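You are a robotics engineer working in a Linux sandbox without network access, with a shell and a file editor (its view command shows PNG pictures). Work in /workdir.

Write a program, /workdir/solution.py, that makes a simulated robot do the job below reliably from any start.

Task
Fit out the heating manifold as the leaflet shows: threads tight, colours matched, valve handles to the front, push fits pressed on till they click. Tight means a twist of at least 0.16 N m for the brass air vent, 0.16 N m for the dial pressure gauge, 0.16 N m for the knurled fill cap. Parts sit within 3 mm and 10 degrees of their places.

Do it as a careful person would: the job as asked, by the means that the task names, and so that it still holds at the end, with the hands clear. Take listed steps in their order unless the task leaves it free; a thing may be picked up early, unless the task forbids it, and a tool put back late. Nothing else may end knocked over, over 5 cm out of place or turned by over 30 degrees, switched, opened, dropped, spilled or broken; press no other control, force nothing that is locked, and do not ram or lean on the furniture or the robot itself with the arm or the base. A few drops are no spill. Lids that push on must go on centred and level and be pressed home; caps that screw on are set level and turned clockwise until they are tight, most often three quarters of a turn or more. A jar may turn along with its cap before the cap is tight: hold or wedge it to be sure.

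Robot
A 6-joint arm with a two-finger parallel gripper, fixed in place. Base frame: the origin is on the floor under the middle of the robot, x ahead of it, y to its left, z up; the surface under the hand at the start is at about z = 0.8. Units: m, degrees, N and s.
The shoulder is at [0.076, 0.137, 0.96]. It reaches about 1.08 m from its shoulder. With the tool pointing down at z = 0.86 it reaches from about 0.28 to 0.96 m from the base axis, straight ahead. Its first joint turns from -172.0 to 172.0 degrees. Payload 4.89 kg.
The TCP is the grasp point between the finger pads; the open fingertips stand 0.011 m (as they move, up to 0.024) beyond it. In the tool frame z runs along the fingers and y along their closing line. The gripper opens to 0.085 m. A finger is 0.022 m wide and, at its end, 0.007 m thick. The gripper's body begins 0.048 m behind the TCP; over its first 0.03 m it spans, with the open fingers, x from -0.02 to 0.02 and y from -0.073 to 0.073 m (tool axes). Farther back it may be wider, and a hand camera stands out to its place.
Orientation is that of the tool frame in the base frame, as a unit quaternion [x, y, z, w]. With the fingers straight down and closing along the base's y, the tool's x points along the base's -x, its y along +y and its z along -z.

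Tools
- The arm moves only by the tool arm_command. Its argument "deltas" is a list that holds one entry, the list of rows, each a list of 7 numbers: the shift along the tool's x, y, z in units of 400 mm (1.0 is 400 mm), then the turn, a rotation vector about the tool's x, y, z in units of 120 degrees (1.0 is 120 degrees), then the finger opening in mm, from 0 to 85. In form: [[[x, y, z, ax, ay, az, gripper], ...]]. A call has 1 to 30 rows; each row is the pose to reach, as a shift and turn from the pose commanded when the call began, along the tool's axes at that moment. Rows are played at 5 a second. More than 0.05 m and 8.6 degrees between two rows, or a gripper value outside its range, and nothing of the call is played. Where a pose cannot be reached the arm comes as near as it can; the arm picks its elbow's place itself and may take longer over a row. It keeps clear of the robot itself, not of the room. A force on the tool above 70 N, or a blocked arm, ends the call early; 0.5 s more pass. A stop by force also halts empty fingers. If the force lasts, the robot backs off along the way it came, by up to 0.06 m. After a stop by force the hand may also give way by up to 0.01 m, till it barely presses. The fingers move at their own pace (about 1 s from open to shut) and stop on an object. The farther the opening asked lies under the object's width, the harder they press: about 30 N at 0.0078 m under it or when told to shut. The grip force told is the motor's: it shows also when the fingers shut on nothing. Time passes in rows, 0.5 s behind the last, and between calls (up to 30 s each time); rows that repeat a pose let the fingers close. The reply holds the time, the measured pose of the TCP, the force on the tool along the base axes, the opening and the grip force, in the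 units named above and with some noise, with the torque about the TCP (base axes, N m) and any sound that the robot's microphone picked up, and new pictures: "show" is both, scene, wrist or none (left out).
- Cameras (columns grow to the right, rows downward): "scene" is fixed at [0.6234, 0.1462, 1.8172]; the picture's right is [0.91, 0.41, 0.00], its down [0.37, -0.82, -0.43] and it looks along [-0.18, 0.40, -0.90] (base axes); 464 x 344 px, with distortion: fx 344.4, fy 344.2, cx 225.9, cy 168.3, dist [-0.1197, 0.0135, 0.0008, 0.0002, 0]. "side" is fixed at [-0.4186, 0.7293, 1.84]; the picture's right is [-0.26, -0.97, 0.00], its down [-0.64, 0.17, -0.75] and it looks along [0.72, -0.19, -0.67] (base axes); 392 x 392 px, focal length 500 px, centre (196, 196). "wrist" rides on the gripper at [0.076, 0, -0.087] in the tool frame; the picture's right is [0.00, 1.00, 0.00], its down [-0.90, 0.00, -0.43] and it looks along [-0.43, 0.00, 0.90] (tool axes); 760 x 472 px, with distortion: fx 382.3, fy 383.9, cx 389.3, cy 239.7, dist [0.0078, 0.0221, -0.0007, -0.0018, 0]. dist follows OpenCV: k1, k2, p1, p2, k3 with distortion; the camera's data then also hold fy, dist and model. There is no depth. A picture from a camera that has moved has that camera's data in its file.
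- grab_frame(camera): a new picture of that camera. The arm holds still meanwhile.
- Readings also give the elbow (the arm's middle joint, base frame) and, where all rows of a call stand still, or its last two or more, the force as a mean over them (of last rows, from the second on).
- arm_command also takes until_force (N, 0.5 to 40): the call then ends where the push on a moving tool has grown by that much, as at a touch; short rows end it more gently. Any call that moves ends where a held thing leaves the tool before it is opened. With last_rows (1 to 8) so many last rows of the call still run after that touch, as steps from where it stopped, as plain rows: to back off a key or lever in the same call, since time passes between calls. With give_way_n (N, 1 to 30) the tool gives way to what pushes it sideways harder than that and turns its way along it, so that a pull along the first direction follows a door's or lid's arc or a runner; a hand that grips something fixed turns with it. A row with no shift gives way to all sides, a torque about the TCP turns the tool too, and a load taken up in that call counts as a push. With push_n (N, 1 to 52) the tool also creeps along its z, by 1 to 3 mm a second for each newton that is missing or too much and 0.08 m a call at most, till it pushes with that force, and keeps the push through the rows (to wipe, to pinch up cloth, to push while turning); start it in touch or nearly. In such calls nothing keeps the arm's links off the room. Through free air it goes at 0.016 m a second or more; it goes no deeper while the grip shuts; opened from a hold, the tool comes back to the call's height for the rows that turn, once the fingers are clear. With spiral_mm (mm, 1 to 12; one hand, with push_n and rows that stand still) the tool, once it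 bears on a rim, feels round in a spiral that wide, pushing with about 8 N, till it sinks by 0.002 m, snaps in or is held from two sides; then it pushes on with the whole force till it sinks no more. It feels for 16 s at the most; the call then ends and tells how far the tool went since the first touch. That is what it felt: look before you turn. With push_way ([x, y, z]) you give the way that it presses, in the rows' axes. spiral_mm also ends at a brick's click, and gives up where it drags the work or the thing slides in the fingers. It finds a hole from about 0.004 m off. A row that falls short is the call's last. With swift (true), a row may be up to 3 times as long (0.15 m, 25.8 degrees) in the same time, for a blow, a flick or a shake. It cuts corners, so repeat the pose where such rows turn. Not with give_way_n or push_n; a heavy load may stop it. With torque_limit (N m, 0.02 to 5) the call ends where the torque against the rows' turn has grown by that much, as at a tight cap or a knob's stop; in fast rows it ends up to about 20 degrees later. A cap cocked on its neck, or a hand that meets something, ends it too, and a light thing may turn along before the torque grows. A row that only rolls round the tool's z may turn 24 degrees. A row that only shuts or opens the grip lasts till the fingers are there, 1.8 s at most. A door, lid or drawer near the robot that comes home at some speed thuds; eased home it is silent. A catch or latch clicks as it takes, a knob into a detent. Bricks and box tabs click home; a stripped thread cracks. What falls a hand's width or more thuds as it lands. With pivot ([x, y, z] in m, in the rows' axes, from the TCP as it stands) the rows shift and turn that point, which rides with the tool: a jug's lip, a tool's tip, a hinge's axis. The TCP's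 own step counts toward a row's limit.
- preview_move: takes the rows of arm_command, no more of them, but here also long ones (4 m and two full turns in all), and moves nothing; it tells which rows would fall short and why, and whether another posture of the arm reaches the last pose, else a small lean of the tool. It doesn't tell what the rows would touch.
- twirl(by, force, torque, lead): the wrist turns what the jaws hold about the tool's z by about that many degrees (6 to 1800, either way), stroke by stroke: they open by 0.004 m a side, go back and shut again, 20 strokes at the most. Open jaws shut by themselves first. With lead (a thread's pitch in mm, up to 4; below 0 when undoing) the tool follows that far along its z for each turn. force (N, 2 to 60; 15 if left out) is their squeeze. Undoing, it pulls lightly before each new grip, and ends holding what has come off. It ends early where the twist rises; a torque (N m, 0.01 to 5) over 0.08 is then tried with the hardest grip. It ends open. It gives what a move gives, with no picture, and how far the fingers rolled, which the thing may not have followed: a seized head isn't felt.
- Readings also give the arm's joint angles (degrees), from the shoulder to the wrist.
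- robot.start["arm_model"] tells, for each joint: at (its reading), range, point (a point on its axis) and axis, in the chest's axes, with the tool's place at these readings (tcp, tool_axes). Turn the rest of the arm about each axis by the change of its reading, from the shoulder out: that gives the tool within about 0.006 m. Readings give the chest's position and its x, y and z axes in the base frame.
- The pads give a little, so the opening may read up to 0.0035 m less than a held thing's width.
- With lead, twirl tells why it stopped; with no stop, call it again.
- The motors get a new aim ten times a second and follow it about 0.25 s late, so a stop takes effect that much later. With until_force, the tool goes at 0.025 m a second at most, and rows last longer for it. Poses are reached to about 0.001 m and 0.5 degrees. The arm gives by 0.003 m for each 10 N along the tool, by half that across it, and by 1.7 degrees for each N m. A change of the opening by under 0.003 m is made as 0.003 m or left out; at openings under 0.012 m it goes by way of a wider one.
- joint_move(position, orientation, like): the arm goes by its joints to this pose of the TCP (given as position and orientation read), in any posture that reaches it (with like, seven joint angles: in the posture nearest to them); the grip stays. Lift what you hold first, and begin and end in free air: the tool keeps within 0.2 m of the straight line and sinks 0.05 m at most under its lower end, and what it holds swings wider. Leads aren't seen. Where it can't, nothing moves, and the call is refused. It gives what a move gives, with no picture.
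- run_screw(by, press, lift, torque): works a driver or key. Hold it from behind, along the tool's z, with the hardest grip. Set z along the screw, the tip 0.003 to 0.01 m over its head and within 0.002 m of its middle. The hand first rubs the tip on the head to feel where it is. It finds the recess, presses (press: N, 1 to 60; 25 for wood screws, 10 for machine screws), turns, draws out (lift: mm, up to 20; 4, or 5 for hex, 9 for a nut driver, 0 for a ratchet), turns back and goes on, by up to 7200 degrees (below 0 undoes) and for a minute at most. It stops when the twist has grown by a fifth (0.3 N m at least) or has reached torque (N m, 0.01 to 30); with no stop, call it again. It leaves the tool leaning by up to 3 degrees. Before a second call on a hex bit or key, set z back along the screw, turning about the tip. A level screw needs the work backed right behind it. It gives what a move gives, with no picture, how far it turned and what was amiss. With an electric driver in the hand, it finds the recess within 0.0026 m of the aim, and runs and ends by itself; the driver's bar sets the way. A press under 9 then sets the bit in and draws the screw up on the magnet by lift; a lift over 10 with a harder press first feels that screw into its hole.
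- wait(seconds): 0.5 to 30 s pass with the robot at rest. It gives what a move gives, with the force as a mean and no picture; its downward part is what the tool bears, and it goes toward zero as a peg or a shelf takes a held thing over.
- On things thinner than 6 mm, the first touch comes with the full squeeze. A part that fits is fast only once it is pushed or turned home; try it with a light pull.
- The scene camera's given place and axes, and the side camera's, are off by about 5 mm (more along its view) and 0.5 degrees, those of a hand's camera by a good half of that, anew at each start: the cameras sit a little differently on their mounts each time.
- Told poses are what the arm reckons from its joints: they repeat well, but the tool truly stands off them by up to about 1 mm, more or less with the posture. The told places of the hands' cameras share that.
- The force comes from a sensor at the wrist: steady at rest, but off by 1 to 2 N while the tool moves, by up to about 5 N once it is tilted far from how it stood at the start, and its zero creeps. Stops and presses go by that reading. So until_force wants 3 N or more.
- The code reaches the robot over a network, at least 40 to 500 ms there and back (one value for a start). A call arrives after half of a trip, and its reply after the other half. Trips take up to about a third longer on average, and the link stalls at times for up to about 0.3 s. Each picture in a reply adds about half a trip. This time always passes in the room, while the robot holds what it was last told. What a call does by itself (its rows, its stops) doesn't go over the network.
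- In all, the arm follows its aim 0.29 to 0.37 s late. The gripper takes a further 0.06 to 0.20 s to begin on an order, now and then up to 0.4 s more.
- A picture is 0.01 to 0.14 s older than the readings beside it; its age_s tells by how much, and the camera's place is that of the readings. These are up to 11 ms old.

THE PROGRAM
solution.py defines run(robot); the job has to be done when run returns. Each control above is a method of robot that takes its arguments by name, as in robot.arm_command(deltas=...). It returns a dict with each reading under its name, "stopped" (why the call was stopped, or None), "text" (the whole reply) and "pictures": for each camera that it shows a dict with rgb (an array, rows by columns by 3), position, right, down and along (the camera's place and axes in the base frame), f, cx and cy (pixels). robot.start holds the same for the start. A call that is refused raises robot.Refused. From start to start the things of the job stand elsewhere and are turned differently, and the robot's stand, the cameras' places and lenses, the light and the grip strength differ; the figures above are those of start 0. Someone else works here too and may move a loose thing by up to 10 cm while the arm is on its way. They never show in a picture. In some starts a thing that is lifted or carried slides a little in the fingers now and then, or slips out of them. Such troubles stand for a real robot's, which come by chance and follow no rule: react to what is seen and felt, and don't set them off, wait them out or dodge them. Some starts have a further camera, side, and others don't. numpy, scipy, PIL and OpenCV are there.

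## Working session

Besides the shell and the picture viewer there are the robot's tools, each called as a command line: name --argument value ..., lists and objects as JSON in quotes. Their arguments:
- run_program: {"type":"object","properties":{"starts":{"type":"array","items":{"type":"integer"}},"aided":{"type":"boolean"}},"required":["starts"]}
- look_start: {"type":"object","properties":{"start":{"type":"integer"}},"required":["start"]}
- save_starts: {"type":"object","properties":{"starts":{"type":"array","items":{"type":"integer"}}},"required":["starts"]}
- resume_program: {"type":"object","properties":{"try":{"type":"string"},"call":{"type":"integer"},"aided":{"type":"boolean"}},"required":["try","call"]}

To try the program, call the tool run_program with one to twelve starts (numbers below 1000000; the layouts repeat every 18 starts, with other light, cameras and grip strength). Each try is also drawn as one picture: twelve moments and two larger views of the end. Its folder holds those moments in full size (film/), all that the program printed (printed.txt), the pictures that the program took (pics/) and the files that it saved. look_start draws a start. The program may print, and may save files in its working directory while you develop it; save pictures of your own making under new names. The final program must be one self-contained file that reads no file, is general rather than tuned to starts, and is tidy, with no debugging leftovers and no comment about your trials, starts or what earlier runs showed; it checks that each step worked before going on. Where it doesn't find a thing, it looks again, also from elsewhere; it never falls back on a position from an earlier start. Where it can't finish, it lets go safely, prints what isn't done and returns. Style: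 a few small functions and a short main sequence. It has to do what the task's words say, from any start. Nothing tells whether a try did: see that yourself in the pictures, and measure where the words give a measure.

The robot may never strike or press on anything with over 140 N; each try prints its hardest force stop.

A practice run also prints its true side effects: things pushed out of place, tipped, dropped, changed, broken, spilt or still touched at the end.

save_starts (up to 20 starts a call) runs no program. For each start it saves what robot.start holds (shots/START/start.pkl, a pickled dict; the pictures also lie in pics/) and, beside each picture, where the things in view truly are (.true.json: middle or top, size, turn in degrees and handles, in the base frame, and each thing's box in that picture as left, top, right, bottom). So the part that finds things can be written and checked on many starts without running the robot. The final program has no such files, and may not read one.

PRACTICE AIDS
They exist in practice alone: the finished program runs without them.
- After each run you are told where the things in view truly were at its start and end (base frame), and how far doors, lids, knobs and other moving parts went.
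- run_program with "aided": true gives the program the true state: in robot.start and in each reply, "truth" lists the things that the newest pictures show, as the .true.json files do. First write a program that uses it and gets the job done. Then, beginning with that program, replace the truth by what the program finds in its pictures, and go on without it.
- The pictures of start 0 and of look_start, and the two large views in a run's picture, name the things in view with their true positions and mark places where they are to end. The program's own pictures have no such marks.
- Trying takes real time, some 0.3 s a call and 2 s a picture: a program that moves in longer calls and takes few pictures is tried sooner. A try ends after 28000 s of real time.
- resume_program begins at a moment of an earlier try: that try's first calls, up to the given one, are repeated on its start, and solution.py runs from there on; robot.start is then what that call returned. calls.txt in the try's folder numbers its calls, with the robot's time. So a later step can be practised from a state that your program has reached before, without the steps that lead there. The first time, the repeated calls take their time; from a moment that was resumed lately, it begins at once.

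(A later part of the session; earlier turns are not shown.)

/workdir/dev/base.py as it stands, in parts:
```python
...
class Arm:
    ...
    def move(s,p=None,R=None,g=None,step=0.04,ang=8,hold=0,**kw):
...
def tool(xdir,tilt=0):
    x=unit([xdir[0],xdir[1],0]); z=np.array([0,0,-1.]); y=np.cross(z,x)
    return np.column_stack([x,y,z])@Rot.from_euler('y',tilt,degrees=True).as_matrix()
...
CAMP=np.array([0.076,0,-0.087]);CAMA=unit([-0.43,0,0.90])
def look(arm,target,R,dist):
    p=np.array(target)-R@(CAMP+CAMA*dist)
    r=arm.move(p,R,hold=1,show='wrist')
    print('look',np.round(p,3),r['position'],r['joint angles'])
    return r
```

run_program --starts '[8]' --aided true

```text
start 8: the program ran to its end; ended at 29 s after 15 calls; force stops 0; side effects: none; picture: runs/003_start8/film.png
truly, at the start (base frame, m): brass air vent middle [0.203, 0.647, 0.825], turned -1.0 degrees; dial pressure gauge middle [0.147, 0.744, 0.831], turned -149.0 degrees; knurled fill cap middle [0.444, 0.368, 0.817], turned 53.0 degrees; red push fit valve middle [0.231, 0.743, 0.839], turned -45.0 degrees; blue push fit valve middle [0.28, 0.793, 0.839], turned -45.0 degrees; yellow push fit valve middle [0.181, 0.694, 0.839], turned -45.0 degrees; red banded pipe tail middle [0.64, 0.421, 0.854], turned -45.0 degrees; blue banded pipe tail middle [0.562, 0.343, 0.854], turned -45.0 degrees; yellow banded pipe tail middle [0.601, 0.382, 0.854], turned -45.0 degrees; white push fit cap middle [0.419, 0.325, 0.822], turned 31.0 degrees; white push fit cap middle [0.503, 0.353, 0.822], turned 116.0 degrees; white push fit cap middle [0.551, 0.282, 0.822], turned -102.0 degrees; heating manifold middle [0.421, 0.562, 0.851], turned -45.0 degrees; manifold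 kit board middle [0.396, 0.538, 0.819], turned -45.0 degrees; manifold leaflet middle [0.574, 0.736, 0.933], turned -48.0 degrees; arbor press ram middle [0.781, 0.456, 0.99], slid to -0.0 (shut 0.0, open 0.04)
truly, at the end (base frame, m): brass air vent middle [0.203, 0.647, 0.825], turned -1.0 degrees; dial pressure gauge middle [0.147, 0.744, 0.831], turned -149.0 degrees; knurled fill cap middle [0.444, 0.368, 0.817], turned 53.0 degrees; red push fit valve middle [0.231, 0.743, 0.839], turned -45.0 degrees; blue push fit valve middle [0.28, 0.793, 0.839], turned -45.0 degrees; yellow push fit valve middle [0.181, 0.694, 0.839], turned -45.0 degrees; red banded pipe tail middle [0.64, 0.421, 0.854], turned -45.0 degrees; blue banded pipe tail middle [0.562, 0.343, 0.854], turned -45.0 degrees; yellow banded pipe tail middle [0.601, 0.382, 0.854], turned -45.0 degrees; white push fit cap middle [0.419, 0.325, 0.822], turned 31.0 degrees; white push fit cap middle [0.503, 0.353, 0.822], turned 116.0 degrees; white push fit cap middle [0.551, 0.282, 0.822], turned -102.0 degrees; green block battery middle [0.65, 0.255, 0.808], turned -45.0 degrees; arbor press ram middle [0.781, 0.456, 0.99], slid to -0.0 (shut 0.0, open 0.04); smoke detector test button middle [0.727, 0.261, 0.834], slid to -0.0 (shut 0.0, open 0.004); grey block battery middle [0.756, 0.29, 0.839], turned -45.0 degrees
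truly, parts that move: arbor press ram slides from 0 (shut) to 40 (open) mm: -0 at the start, -0 to -0 on the way, -0 at the end; laser level switch turns from -8 (shut) to 8 (open) degrees: -8 at the start, -8 to -8 on the way, -8 at the end; drill driver direction switch slides from 0 (shut) to 8 (open) mm: 0 at the start, 0 to 0 on the way, 0 at the end; fluted dowel slides from 0 (shut) to 25 (open) mm: 0 at the start, 0 to 0 on the way, 0 at the end; drill driver chuck turns from 0 (shut) to 360 (open) degrees: -0 at the start, -0 to -0 on the way, -0 at the end; smoke detector test button slides from 0 (shut) to 4 (open) mm: -0 at the start, -0 to -0 on the way, -0 at the end
[0.421 0.563 0.85 ]
look [0.427 0.569 1.106] [0.4274, 0.5691, 1.1057] [46.0, 11.4, 0.0, 94.0, 133.5, 90.6, 0.7]
time: 3.5
position: [0.4274, 0.5691, 1.1057]
orientation: [-0.373, 0.896, 0.092, 0.225]
force: [0.6, -0.7, -1.2]
wrist_torque: [0.14, 0.02, 0.08]
gripper_width: 0.0851
grasp_force: 0.0
joint angles: [46.0, 11.4, 0.0, 94.0, 133.5, 90.6, 0.7]
elbow: [0.1139, 0.065, 1.3768]
joints allow a turn about the tool's z of: [170.0, -170.0]
chest position: [0.0, -0.0, 0.9601]
chest axes: [[1.0, 0.0, 0.0], [0.0, 1.0, 0.0], [0.0, 0.0, 1.0]]
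look [0.446 0.758 1.073] [0.4462, 0.7584, 1.073] [55.4, 37.0, 0.0, 61.7, 126.3, 95.0, 8.9]
look [0.402 0.714 0.983] [0.4022, 0.7136, 0.9831] [56.3, 32.6, 0.0, 82.8, 143.1, 95.4, 9.8]
look [0.531 0.673 1.073] [0.5319, 0.6728, 1.0728] [45.7, 32.1, 0.0, 69.9, 129.9, 90.4, 0.4]
look [0.487 0.629 0.983] [0.4875, 0.6284, 0.9826] [45.8, 28.2, 0.0, 90.0, 146.3, 90.4, 0.4]
look [0.616 0.588 1.073] [0.6164, 0.5875, 1.0727] [35.7, 30.0, 0.0, 73.1, 130.7, 85.7, -8.4]
look [0.572 0.544 0.983] [0.5717, 0.5439, 0.9826] [34.8, 26.2, 0.0, 93.0, 147.0, 85.3, -9.2]
look [0.317 0.459 1.124] [0.3177, 0.4595, 1.1242] [45.9, 2.3, 0.0, 90.5, 93.0, 89.9, 1.0]
look [0.224 0.734 0.962] [0.2234, 0.7335, 0.9612] [67.2, 37.5, 0.0, 66.5, 104.0, 90.0, 22.2]
look [0.323 0.635 0.962] [0.3234, 0.6343, 0.9614] [56.2, 28.5, 0.0, 80.9, 109.6, 89.9, 11.2]
look [0.408 0.55  0.962] [0.4084, 0.5495, 0.9612] [45.7, 23.9, 0.0, 87.9, 111.9, 89.8, 0.8]
look [0.493 0.465 0.962] [0.493, 0.4641, 0.9617] [34.7, 21.8, 0.0, 90.8, 112.8, 89.8, -10.2]
look [0.592 0.366 0.962] [0.5915, 0.3652, 0.9617] [22.4, 23.2, 0.0, 88.9, 112.1, 89.7, -22.5]
```

```bash
cd /workdir; ls runs/003_start8 runs/003_start8/pics; cat runs/003_start8/calls.txt | cut -c1-200
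```

```text
runs/003_start8:
calls.txt
film
film.png
pics
printed.txt
solution.py

runs/003_start8/pics:
000_scene.json
000_scene.png
000_side.json
000_side.png
000_wrist.json
000_wrist.png
002_wrist.json
002_wrist.png
003_wrist.json
003_wrist.png
005_wrist.json
005_wrist.png
006_wrist.json
006_wrist.png
007_wrist.json
007_wrist.png
009_wrist.json
009_wrist.png
010_wrist.json
010_wrist.png
013_wrist.json
013_wrist.png
014_wrist.json
014_wrist.png
015_wrist.json
015_wrist.png
017_wrist.json
017_wrist.png
018_wrist.json
018_wrist.png
019_wrist.json
019_wrist.png
1 1.2 s arm_command
2 3.5 s arm_command
3 5.6 s arm_command
4 7.3 s arm_command
5 9.3 s arm_command
6 11.1 s arm_command
7 13.2 s arm_command
8 14.9 s arm_command
9 16.5 s arm_command
10 18.5 s arm_command
11 21.4 s arm_command
12 23.2 s arm_command
13 24.9 s arm_command
14 26.5 s arm_command
15 28.4 s arm_command
```

```bash
cd /workdir; cat > dev/mos.py <<'EOF'
import sys,cv2,numpy as np
# usage: mos.py out cols scale rot files...
out,cols,sc,rot=sys.argv[1],int(sys.argv[2]),float(sys.argv[3]),int(sys.argv[4])
ims=[]
for f in sys.argv[5:]:
    im=cv2.imread(f)
    if rot: im=im[::-1,::-1].copy()
    im=cv2.resize(im,None,fx=sc,fy=sc,interpolation=cv2.INTER_CUBIC if sc>1 else cv2.INTER_AREA)
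    cv2.putText(im,f.split('/')[-1][:-4],(4,14),0,0.45,(0,255,0),1)
    ims.append(im)
h=max(i.shape[0] for i in ims);w=max(i.shape[1] for i in ims)
ims=[cv2.copyMakeBorder(i,0,h-i.shape[0],0,w-i.shape[1],0) for i in ims]
while len(ims)%cols: ims.append(np.zeros_like(ims[0]))
cv2.imwrite(out,np.vstack([np.hstack(ims[i:i+cols]) for i in range(0,len(ims),cols)]))
EOF
P=runs/003_start8/pics; python3 dev/mos.py v/a.png 1 2 1 $P/002_wrist.png; python3 dev/mos.py v/b.png 2 1 1 $P/003_wrist.png $P/006_wrist.png $P/009_wrist.png $P/005_wrist.png $P/007_wrist.png $P/010_wrist.png;  python3 dev/mos.py v/c.png 2 1 1 $P/01[345789]_wrist.png
```

```text
(no output)
```

View /workdir/v/a.png

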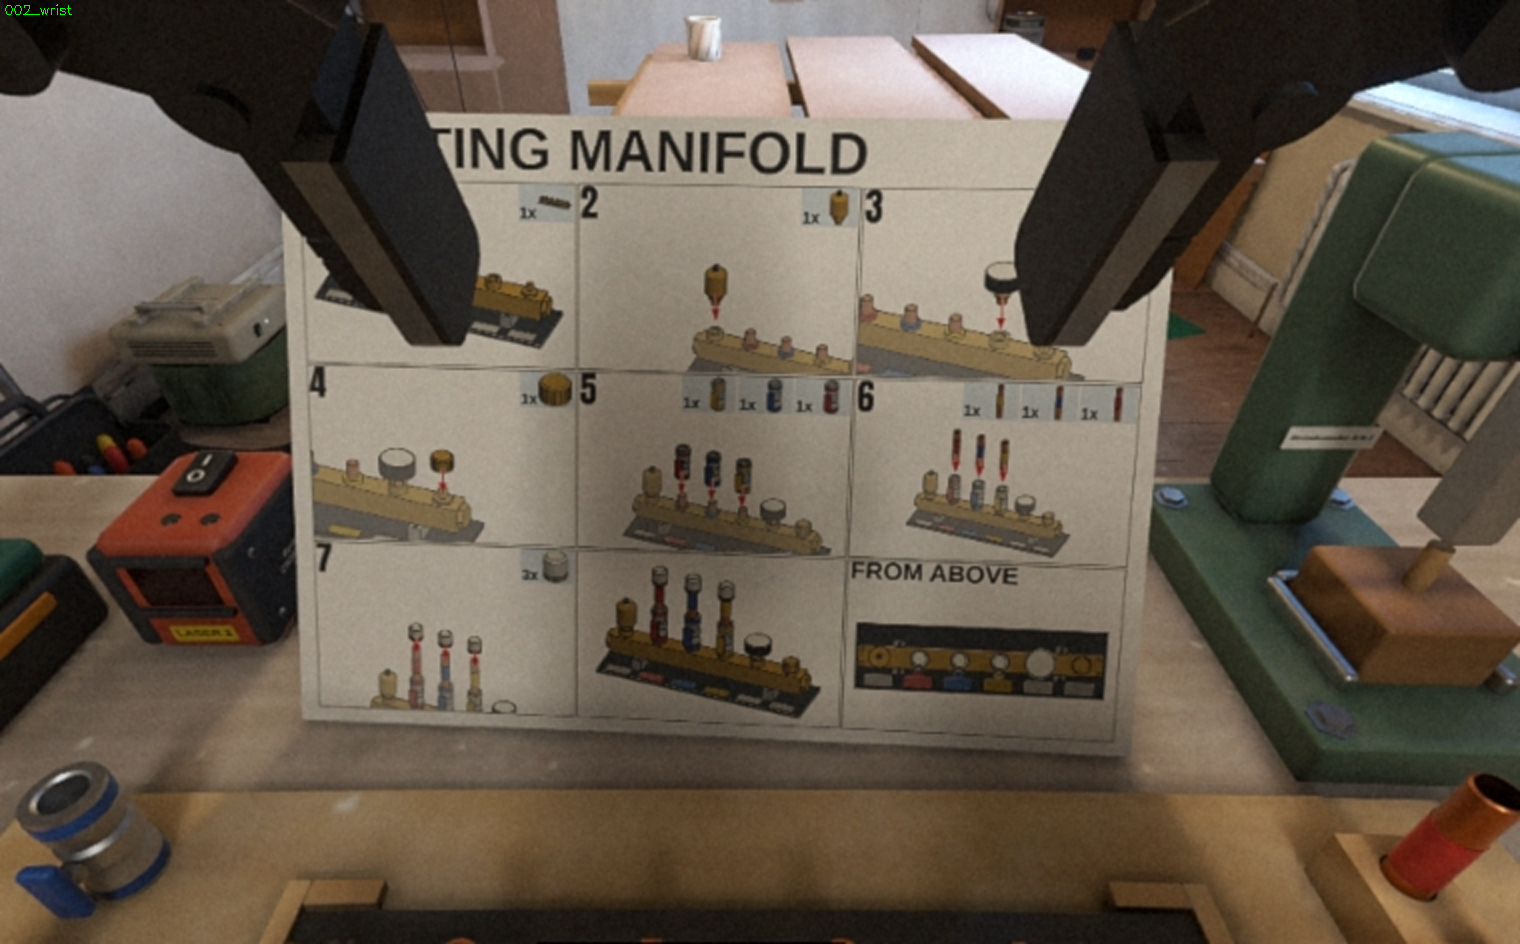

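View /workdir/v/b.png

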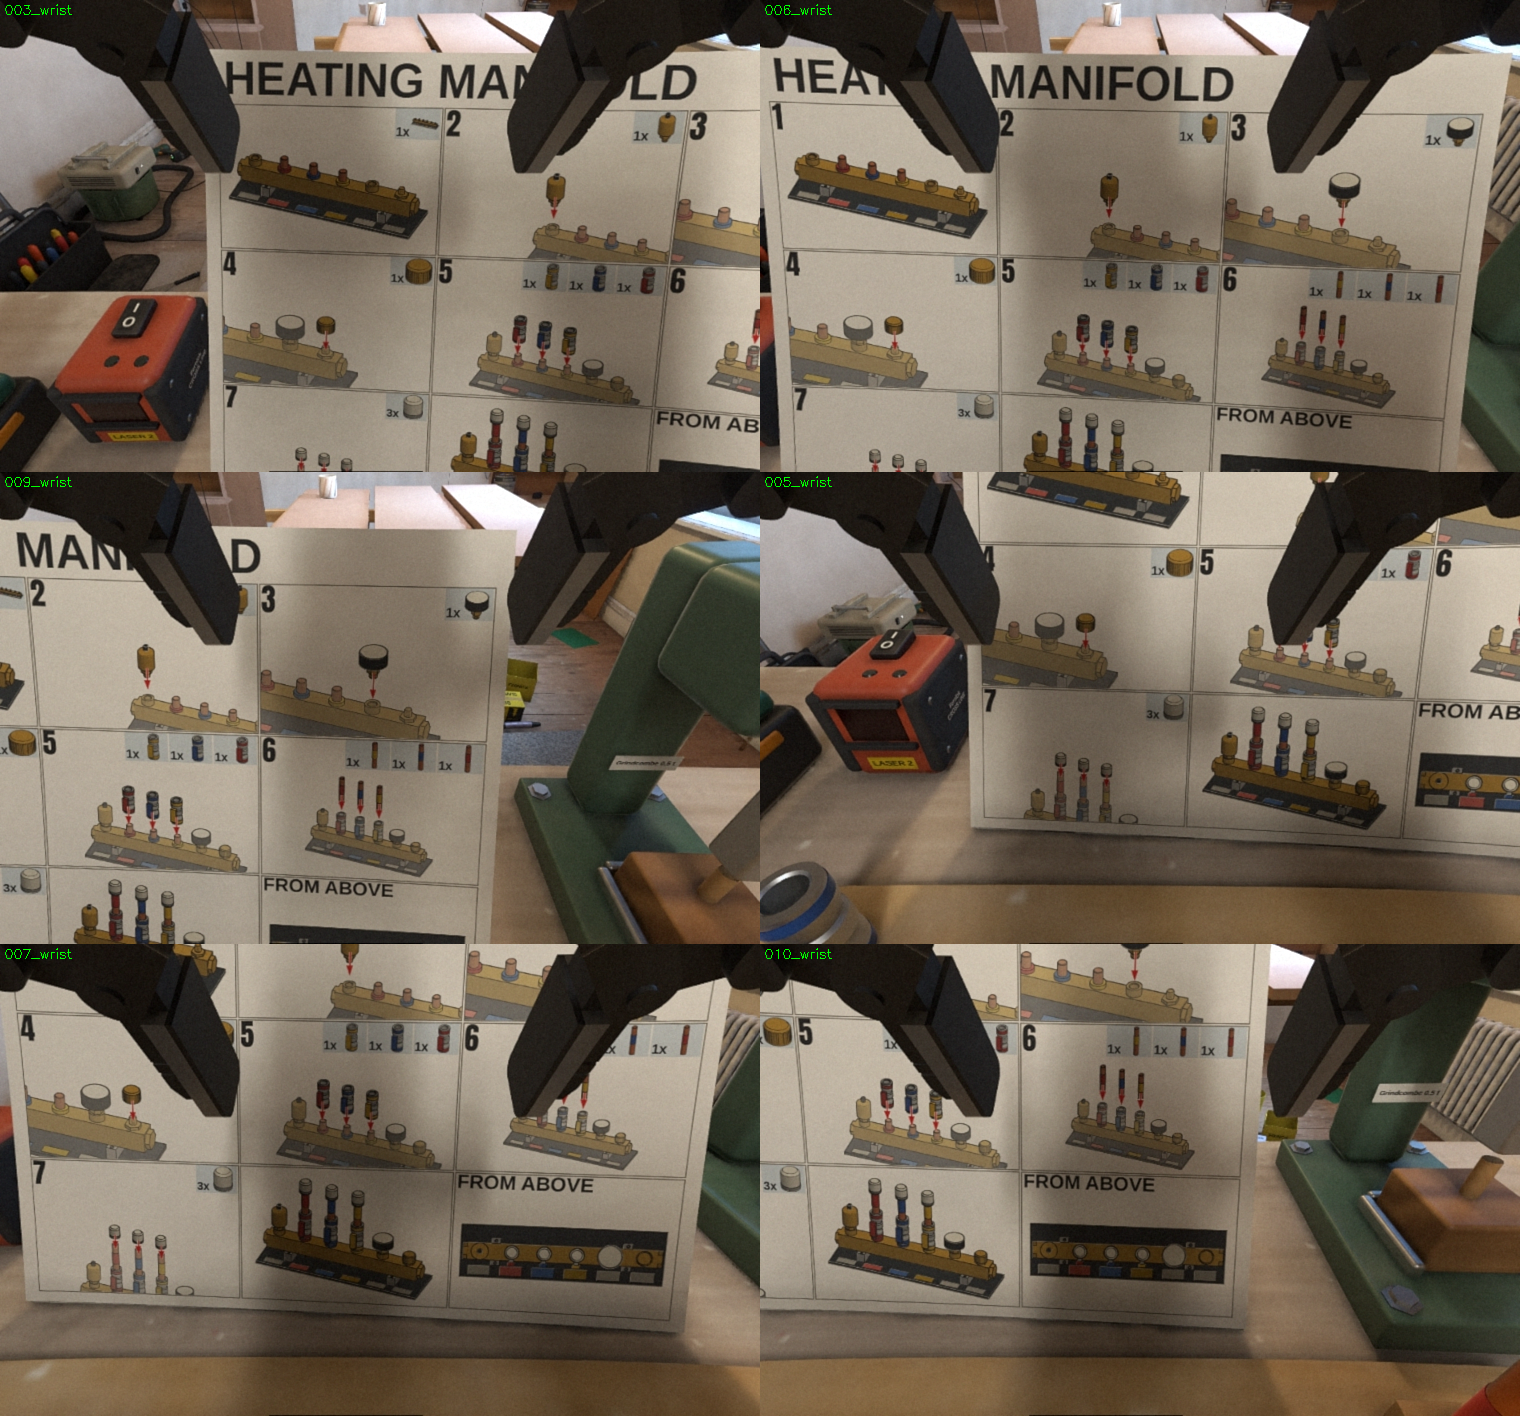

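View /workdir/v/c.png

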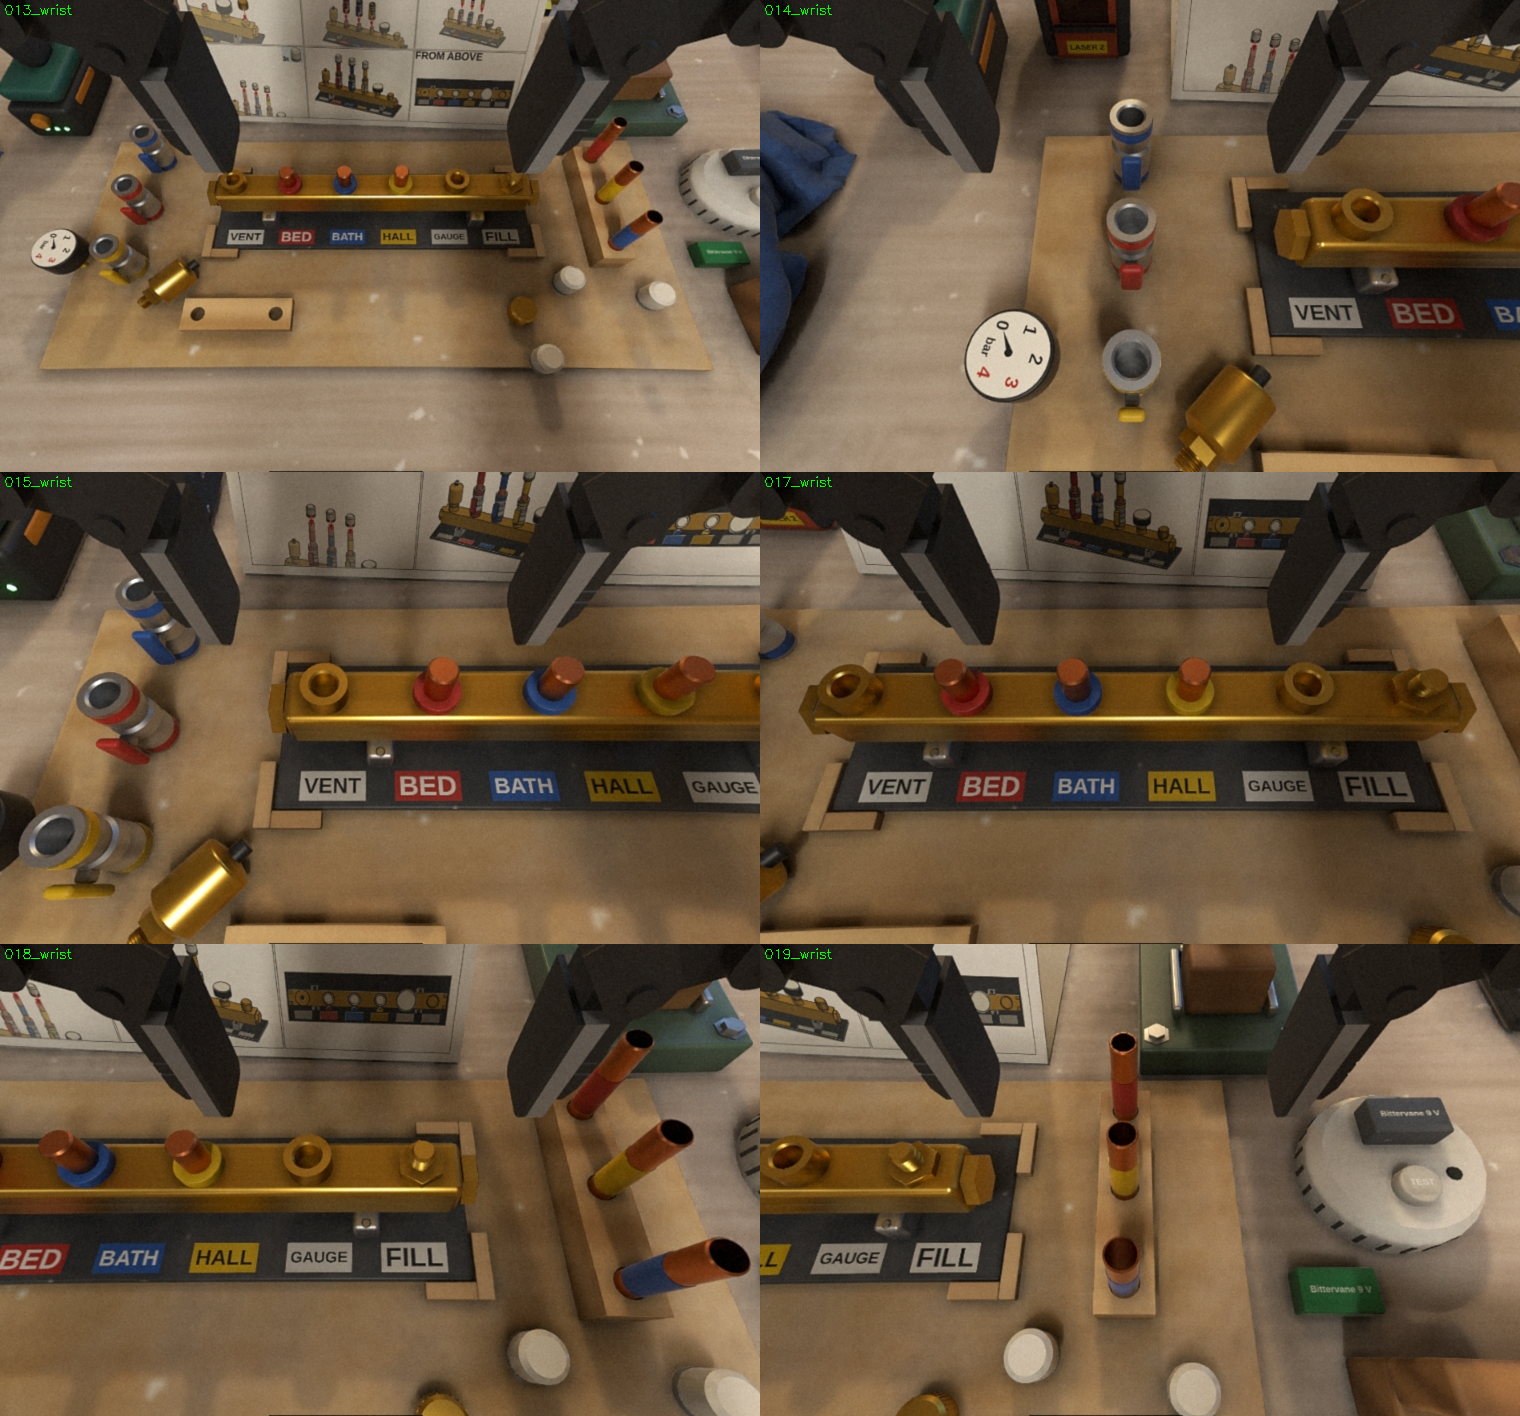

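```bash
cd /workdir
cat dev/base.py > solution.py; cat >> solution.py <<'EOF'
def rotz(d): return Rot.from_euler('z',d,degrees=True).as_matrix()
def run(robot):
    a=Arm(robot)
    T={t['name']:np.array(t['centre']) for t in robot.start['truth']}
    red=T['red banded pipe tail']
    M=np.array([red[0]-0.781+0.562,red[1]-0.491+0.633,0.85])
    a.move(a.p*[1,1,0]+Z*1.12)
    for yaw,tilt,du,d in [(0,0,0,0.3),(0,25,0,0.3),(0,-20,0,0.28),(45,0,0,0.3),(90,0,0,0.3),(135,15,0,0.3),(165,15,0,0.3),(80,20,0.05,0.25),(0,10,-0.05,0.22),(-45,0,0,0.3),(-90,0,0,0.3),(-135,15,0,0.3),(-70,15,-0.05,0.25)]:
        look(a,M+U*du,rotz(yaw)@tool(-V,tilt),d)
    a.move(a.p+Z*0.05,tool(-V,0))
    for du in (-0.14,-0.03,0.08,0.14):
        look(a,M+U*du+Z*0.025,tool(-V,-38),0.16)
    a.move(a.p+Z*0.12)
    a.move(R=tool(-V,0))
    def visit(P,views):
        for yaw,tilt,d in views:
            R=rotz(yaw)@tool(-V,tilt)
            p=P-R@(CAMP+CAMA*d)
            a.move(a.p*[1,1,0]+Z*1.02)
            a.move(p*[1,1,0]+Z*1.02,R)
            look(a,P,R,d)
    visit(np.array([0.551,0.282,0.822]),[(0,-30,0.17),(0,10,0.17)])
    visit(np.array([0.444,0.368,0.817]),[(0,-35,0.17),(0,10,0.16),(60,0,0.17)])
    visit(np.array([0.601,0.382,0.87]),[(-60,-30,0.21)])
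    visit(np.array([0.203,0.647,0.825]),[(0,10,0.2),(-60,0,0.2)])
    visit(np.array([0.181,0.694,0.85]),[(0,-30,0.2),(70,-20,0.2),(0,15,0.18)])
    visit(np.array([0.147,0.744,0.835]),[(0,-38,0.2),(30,-30,0.2)])
EOF
```

```text
(no output)
```

run_program --starts '[8]' --aided true

```text
start 8: the program ran to its end; ended at 119 s after 60 calls; force stops 0; side effects: none; picture: runs/004_start8/film.png
truly, at the start (base frame, m): brass air vent middle [0.203, 0.647, 0.825], turned -1.0 degrees; dial pressure gauge middle [0.147, 0.744, 0.831], turned -149.0 degrees; knurled fill cap middle [0.444, 0.368, 0.817], turned 53.0 degrees; red push fit valve middle [0.231, 0.743, 0.839], turned -45.0 degrees; blue push fit valve middle [0.28, 0.793, 0.839], turned -45.0 degrees; yellow push fit valve middle [0.181, 0.694, 0.839], turned -45.0 degrees; red banded pipe tail middle [0.64, 0.421, 0.854], turned -45.0 degrees; blue banded pipe tail middle [0.562, 0.343, 0.854], turned -45.0 degrees; yellow banded pipe tail middle [0.601, 0.382, 0.854], turned -45.0 degrees; white push fit cap middle [0.419, 0.325, 0.822], turned 31.0 degrees; white push fit cap middle [0.503, 0.353, 0.822], turned 116.0 degrees; white push fit cap middle [0.551, 0.282, 0.822], turned -102.0 degrees; heating manifold middle [0.421, 0.562, 0.851], turned -45.0 degrees; manifold kit board middle [0.396, 0.538, 0.819], turned -45.0 degrees; manifold leaflet middle [0.574, 0.736, 0.933], turned -48.0 degrees; arbor press ram middle [0.781, 0.456, 0.99], slid to -0.0 (shut 0.0, open 0.04)
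truly, at the end (base frame, m): brass air vent middle [0.203, 0.647, 0.825], turned -1.0 degrees; dial pressure gauge middle [0.147, 0.744, 0.831], turned -149.0 degrees; knurled fill cap middle [0.444, 0.368, 0.817], turned 53.0 degrees; red push fit valve middle [0.231, 0.743, 0.839], turned -45.0 degrees; blue push fit valve middle [0.28, 0.793, 0.839], turned -45.0 degrees; yellow push fit valve middle [0.181, 0.694, 0.839], turned -45.0 degrees; red banded pipe tail middle [0.64, 0.421, 0.854], turned -45.0 degrees; blue banded pipe tail middle [0.562, 0.343, 0.854], turned -45.0 degrees; yellow banded pipe tail middle [0.601, 0.382, 0.854], turned -45.0 degrees; white push fit cap middle [0.419, 0.325, 0.822], turned 31.0 degrees; white push fit cap middle [0.503, 0.353, 0.822], turned 116.0 degrees; white push fit cap middle [0.551, 0.282, 0.822], turned -102.0 degrees; drill driver chuck middle [0.16, 0.882, 1.007], turned to -0.0 degrees (shut 0.0, open 360.0); drill driver battery release button middle [0.209, 0.93, 0.838], slid to -0.0 (shut 0.0, open 0.004); blue crew t-shirt middle [0.018, 0.957, 0.845], its own corners (two of the hem, then the upper outer ends) [[-0.052, 0.875, 0.808], [0.021, 0.968, 0.801], [-0.009, 0.838, 0.801], [-0.075, 0.947, 0.801]], the middle of its top edge [0.131, 1.024, 0.803], 11% lying open; drill driver middle [0.236, 0.958, 0.944], turned 135.0 degrees
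truly, parts that move: arbor press ram slides from 0 (shut) to 40 (open) mm: -0 at the start, -0 to -0 on the way, -0 at the end; laser level switch turns from -8 (shut) to 8 (open) degrees: -8 at the start, -8 to -8 on the way, -8 at the end; drill driver chuck turns from 0 (shut) to 360 (open) degrees: -0 at the start, -0 to -0 on the way, -0 at the end; fluted dowel slides from 0 (shut) to 25 (open) mm: 0 at the start, 0 to 0 on the way, 0 at the end; smoke detector test button slides from 0 (shut) to 4 (open) mm: -0 at the start, -0 to -0 on the way, -0 at the end; drill driver direction switch slides from 0 (shut) to 8 (open) mm: 0 at the start, 0 to 0 on the way, 0 at the end; drill driver battery release button slides from 0 (shut) to 4 (open) mm: -0 at the start, -0 to -0 on the way, -0 at the end; drill driver trigger slides from 0 (shut) to 8 (open) mm: -0 at the start, -0 to -0 on the way, -0 at the end
, 0.5094, 1.0338] [42.3, 17.6, 0.0, 85.5, 103.0, 90.1, -47.5]
look [0.459 0.525 1.034] [0.4597, 0.5246, 1.0336] [41.0, 22.5, 0.0, 78.8, 101.0, 90.1, -93.9]
look [0.425 0.563 1.041] [0.4258, 0.5629, 1.0414] [49.6, 20.4, 0.0, 84.5, 114.7, 101.5, -131.1]
look [0.424 0.565 1.041] [0.425, 0.5648, 1.0411] [47.3, 18.0, 0.0, 88.9, 121.1, 94.6, -163.0]
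look [0.446 0.542 0.991] [0.4469, 0.5424, 0.9914] [49.9, 29.3, 0.0, 75.9, 99.8, 109.6, -74.1]
look [0.386 0.599 0.963] [0.3868, 0.5983, 0.963] [49.8, 33.1, 0.0, 71.3, 94.3, 89.3, 4.7]
look [0.368 0.563 1.034] [0.3682, 0.5629, 1.0332] [49.3, 20.0, 0.0, 82.4, 102.2, 90.1, 49.3]
look [0.383 0.601 1.034] [0.3832, 0.6011, 1.034] [50.3, 25.5, 0.0, 74.4, 99.9, 89.9, 95.6]
look [0.421 0.567 1.041] [0.4216, 0.5667, 1.0408] [41.9, 17.8, 0.0, 88.2, 116.3, 78.9, 132.9]
look [0.39  0.596 0.992] [0.3907, 0.5958, 0.9919] [44.5, 27.5, 0.0, 77.6, 100.0, 75.9, 69.0]
look [0.301 0.641 0.925] [0.3013, 0.641, 0.9244] [61.7, 26.2, 0.0, 110.6, 173.7, 100.2, 13.4]
look [0.379 0.563 0.925] [0.3792, 0.5632, 0.9241] [49.6, 21.7, 0.0, 118.5, 178.1, 92.8, 3.8]
look [0.457 0.485 0.925] [0.4572, 0.4851, 0.9248] [36.2, 18.9, 0.0, 122.8, 179.4, 84.5, -6.8]
look [0.499 0.443 0.925] [0.4993, 0.4424, 0.9244] [28.8, 18.3, 0.0, 123.6, 178.7, 80.1, -12.7]
look [0.529 0.26  0.881] [0.5292, 0.2599, 0.8807] [5.9, 12.3, 0.0, 133.9, 170.2, 71.8, -35.3]
look [0.561 0.292 0.887] [0.5608, 0.2921, 0.8871] [18.8, 24.2, 0.0, 97.6, 112.8, 94.4, -25.9]
look [0.419 0.343 0.873] [0.4185, 0.3425, 0.8731] [21.3, 11.8, 0.0, 144.0, 188.4, 76.9, -19.6]
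look [0.456 0.38  0.872] [0.4562, 0.3803, 0.8724] [30.9, 21.8, 0.0, 103.6, 115.7, 92.6, -13.7]
look [0.443 0.371 0.883] [0.4434, 0.3702, 0.8837] [29.5, 14.9, 0.0, 113.8, 129.0, 90.1, -75.3]
look [0.539 0.399 0.951] [0.5397, 0.3987, 0.9521] [36.1, 19.0, 0.0, 107.9, 146.9, 113.0, 47.0]
look [0.207 0.651 0.919] [0.2076, 0.6516, 0.9188] [64.4, 32.5, 0.0, 79.2, 102.2, 86.7, 19.5]
look [0.193 0.65  0.918] [0.1937, 0.6498, 0.9185] [66.8, 27.9, 0.0, 88.6, 116.6, 90.1, 81.8]
look [0.142 0.655 0.926] [0.1424, 0.6546, 0.9251] [76.7, 23.5, 0.0, 107.8, 157.3, 105.3, 28.5]
look [0.199 0.656 0.934] [0.1993, 0.6564, 0.9345] [60.6, 22.6, 0.0, 100.0, 134.7, 74.0, -52.5]
look [0.194 0.707 0.923] [0.1942, 0.706, 0.9227] [66.7, 41.8, 0.0, 62.5, 90.2, 84.8, 21.0]
look [0.101 0.698 0.902] [0.1007, 0.6978, 0.9024] [83.2, 31.5, 0.0, 104.3, 167.4, 112.3, 31.7]
look [0.133 0.69  0.911] [0.1327, 0.6904, 0.911] [72.4, 26.3, 0.0, 107.3, 163.6, 88.7, -2.3]
```

```bash
cd /workdir; P=runs/004_start8/pics; ls $P/*wrist.png | wc -l; F=($(ls $P/*wrist.png)); python3 dev/mos.py v/a.png 2 1 1 ${F[@]:14:4}; python3 - <<'EOF'
import cv2,glob,numpy as np
F=sorted(glob.glob('runs/004_start8/pics/*wrist.png'))
ims=[]
for f in F[18:]:
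    im=cv2.imread(f)[::-1,::-1]
    c=im[232-110:232+110,370-100:370+100]
    c=cv2.resize(c,None,fx=1.8,fy=1.8,interpolation=cv2.INTER_CUBIC)
    cv2.putText(c,f.split('/')[-1][:3],(4,14),0,0.45,(0,255,0),1);ims.append(c)
ims=ims[:1]+ims[2:]
cv2.imwrite('v/b.png',np.vstack([np.hstack(ims[i:i+4]) for i in range(0,12,4)]))
EOF
```

```text
31
```

View /workdir/v/a.png

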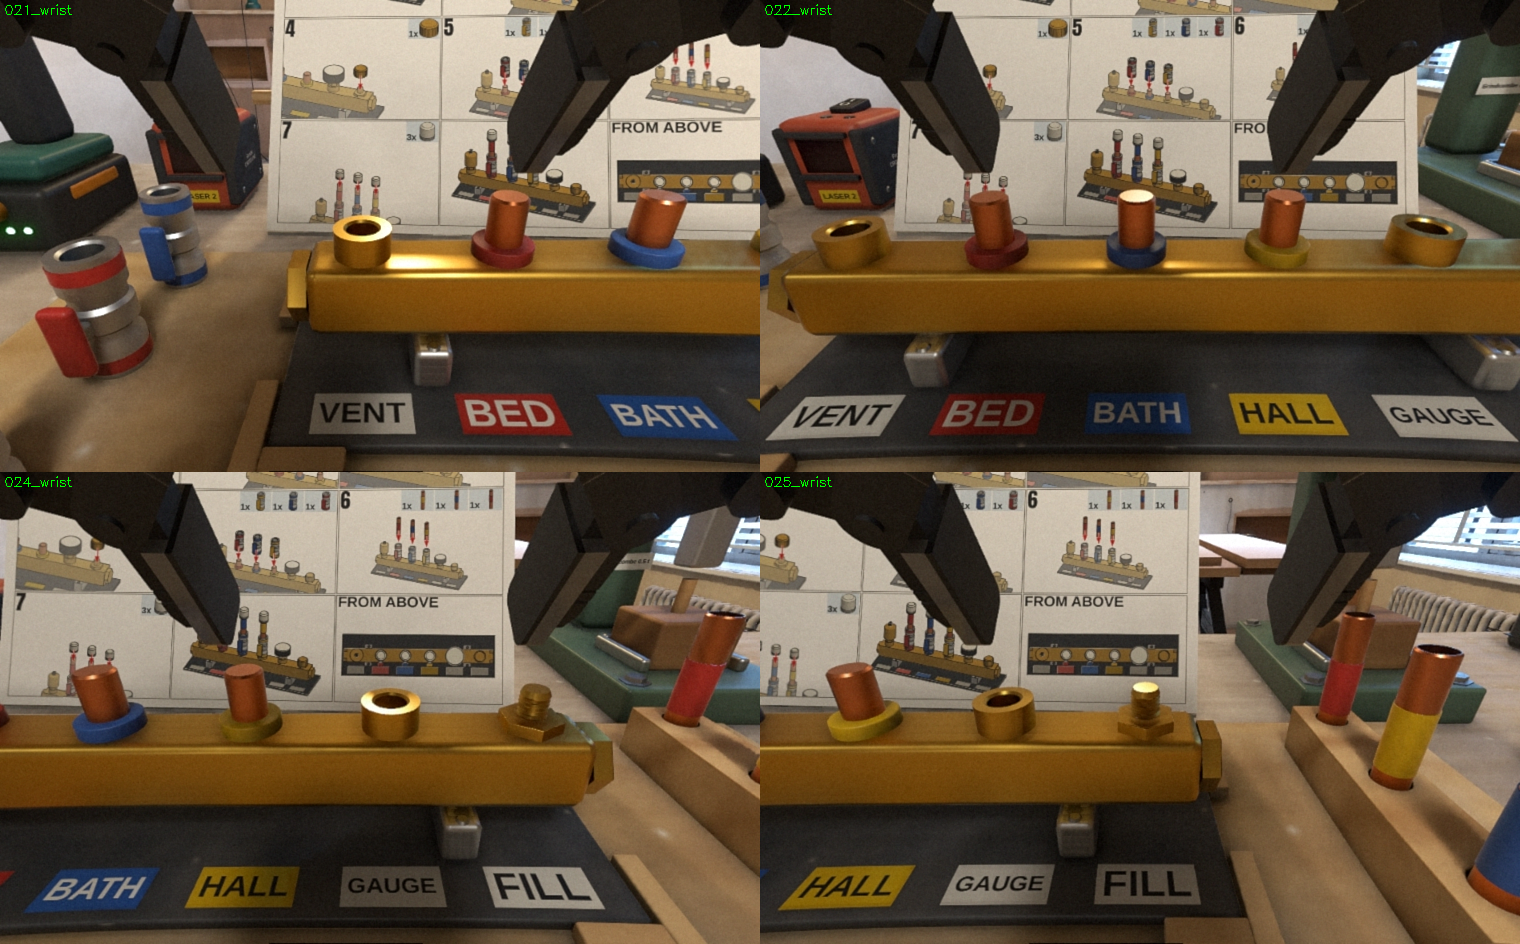

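View /workdir/v/b.png

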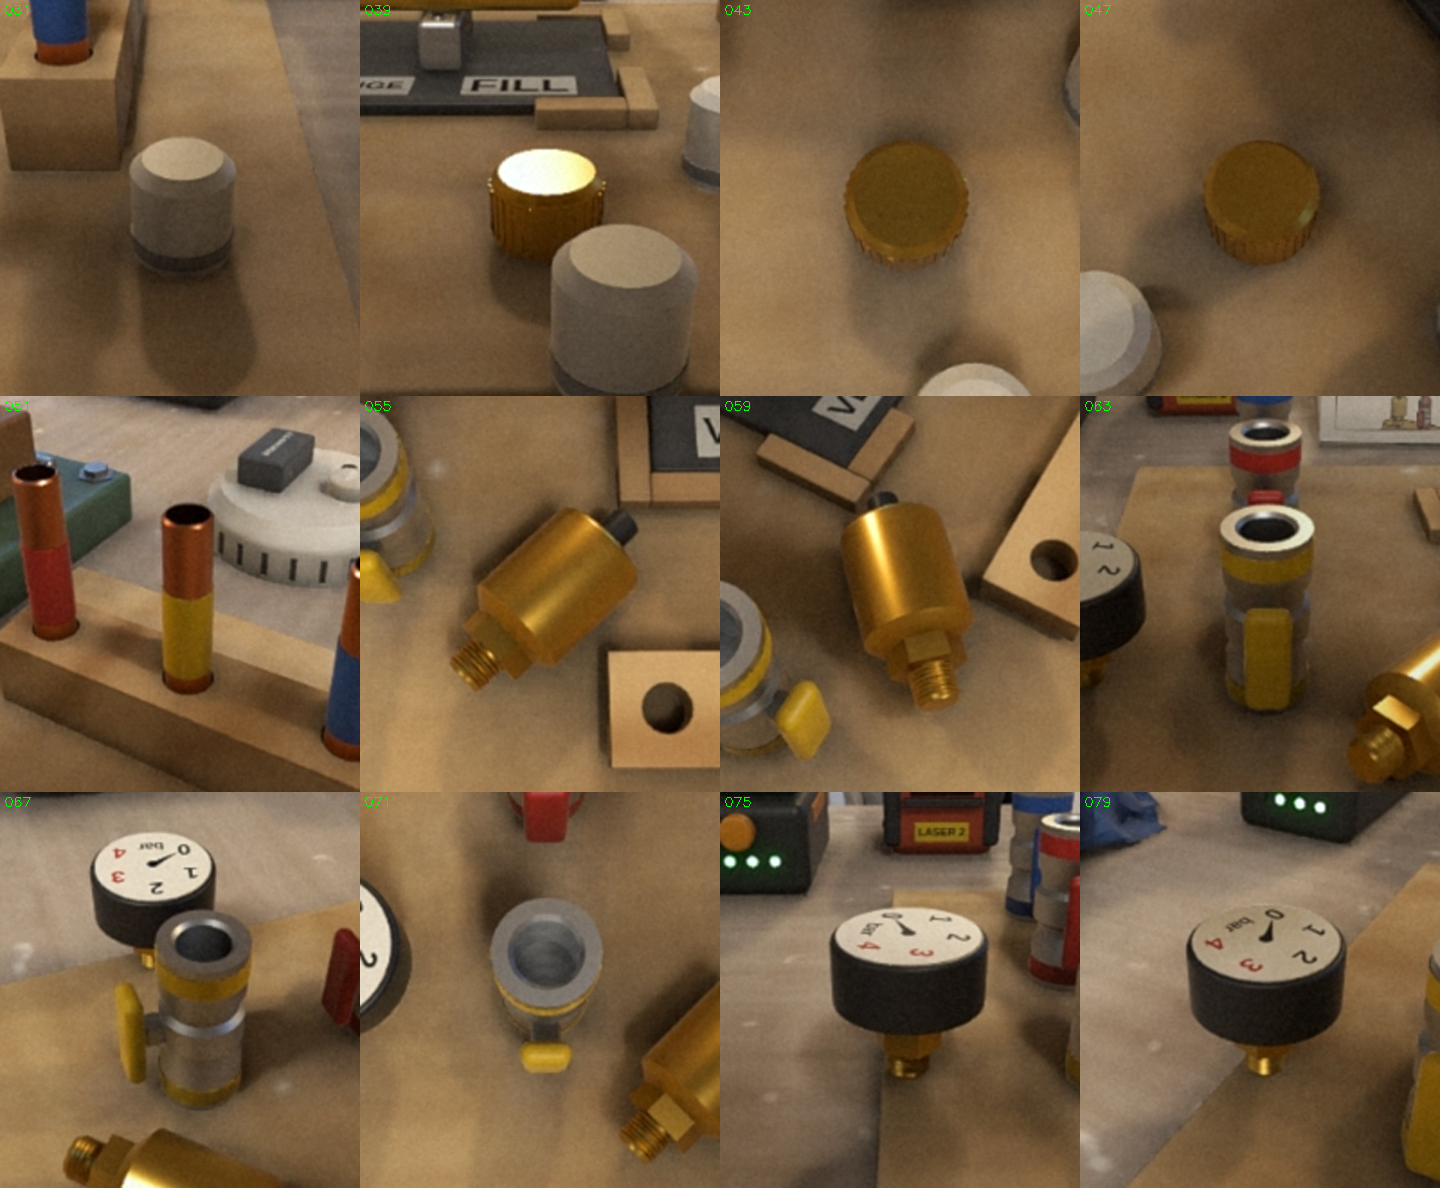

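```bash
cd /workdir; cat > dev/dv.py <<'EOF'
import numpy as np, cv2, json, glob
from scipy.spatial.transform import Rotation as Rot
from scipy.optimize import least_squares
def unit(v):
    v=np.asarray(v,float); return v/np.linalg.norm(v,axis=-1,keepdims=True)
U=unit([1,-1,0]);V=unit([1,1,0]);Z=np.array([0,0,1.])
def loadpic(f):
    d=json.load(open(f[:-4]+'.json')); d['rgb']=cv2.imread(f)[...,::-1].copy(); d['file']=f; return d
def campose(d,m=np.zeros(6)):
    R=Rot.from_matrix(np.column_stack([d['right'],d['down'],d['along']])).as_matrix()
    return np.array(d['position'])+R@m[:3], R@Rot.from_rotvec(m[3:6]).as_matrix()
def proj(d,P,m=np.zeros(6)):
    p,R=campose(d,m); c=(np.asarray(P)-p)@R
    x,y=c[...,0]/c[...,2],c[...,1]/c[...,2]
    k1,k2,p1,p2,k3=d.get('dist',[0]*5); r=x*x+y*y; g=1+r*(k1+r*(k2+r*k3))
    s=1+(m[6] if len(m)>6 else 0); ox,oy=(m[7],m[8]) if len(m)>8 else (0,0)
    return np.stack([s*d['f']*(x*g+2*p1*x*y+p2*(r+2*x*x))+d['cx']+ox,s*d.get('fy',d['f'])*(y*g+p1*(r+2*y*y)+2*p2*x*y)+d['cy']+oy],-1)
def ray(d,px,m=np.zeros(6)):
    K=np.array([[d['f'],0,d['cx']],[0,d.get('fy',d['f']),d['cy']],[0,0,1]])
    n=cv2.undistortPoints(np.asarray(px,float).reshape(-1,1,2),K,np.array(d.get('dist',[0]*5),float)).reshape(-1,2)
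    p,R=campose(d,m); return p,unit(np.c_[n,np.ones(len(n))]@R.T)
def plane(d,o,ax,ay,w,h,res,m=np.zeros(6)):
    g=np.array(o)+(np.arange(w)-w/2)[None,:,None]*res*np.array(ax)-(np.arange(h)-h/2)[:,None,None]*res*np.array(ay)
    q=proj(d,g,m).astype(np.float32)
    return cv2.remap(d['rgb'],q[...,0],q[...,1],cv2.INTER_CUBIC)
EOF
cat > dev/ba.py <<'EOF'
from dv import *
F=sorted(glob.glob('../runs/004_start8/pics/*wrist.png'))[1:18]
D=[loadpic(f) for f in F]
M=np.array([0.421,0.562,0.813])
res=0.0004
# label centres by template matching in rectified views
W,H=1000,150
o=M-V*0.036
R=[cv2.cvtColor(plane(d,o,U,V,W,H,res),cv2.COLOR_RGB2GRAY) for d in D]
cv2.imwrite('../v/a.png',np.vstack([plane(d,o,U,V,W,H,res)[...,::-1] for d in D[:7]]))
EOF
cd dev; python3 ba.py
```

```text
(no output)
```

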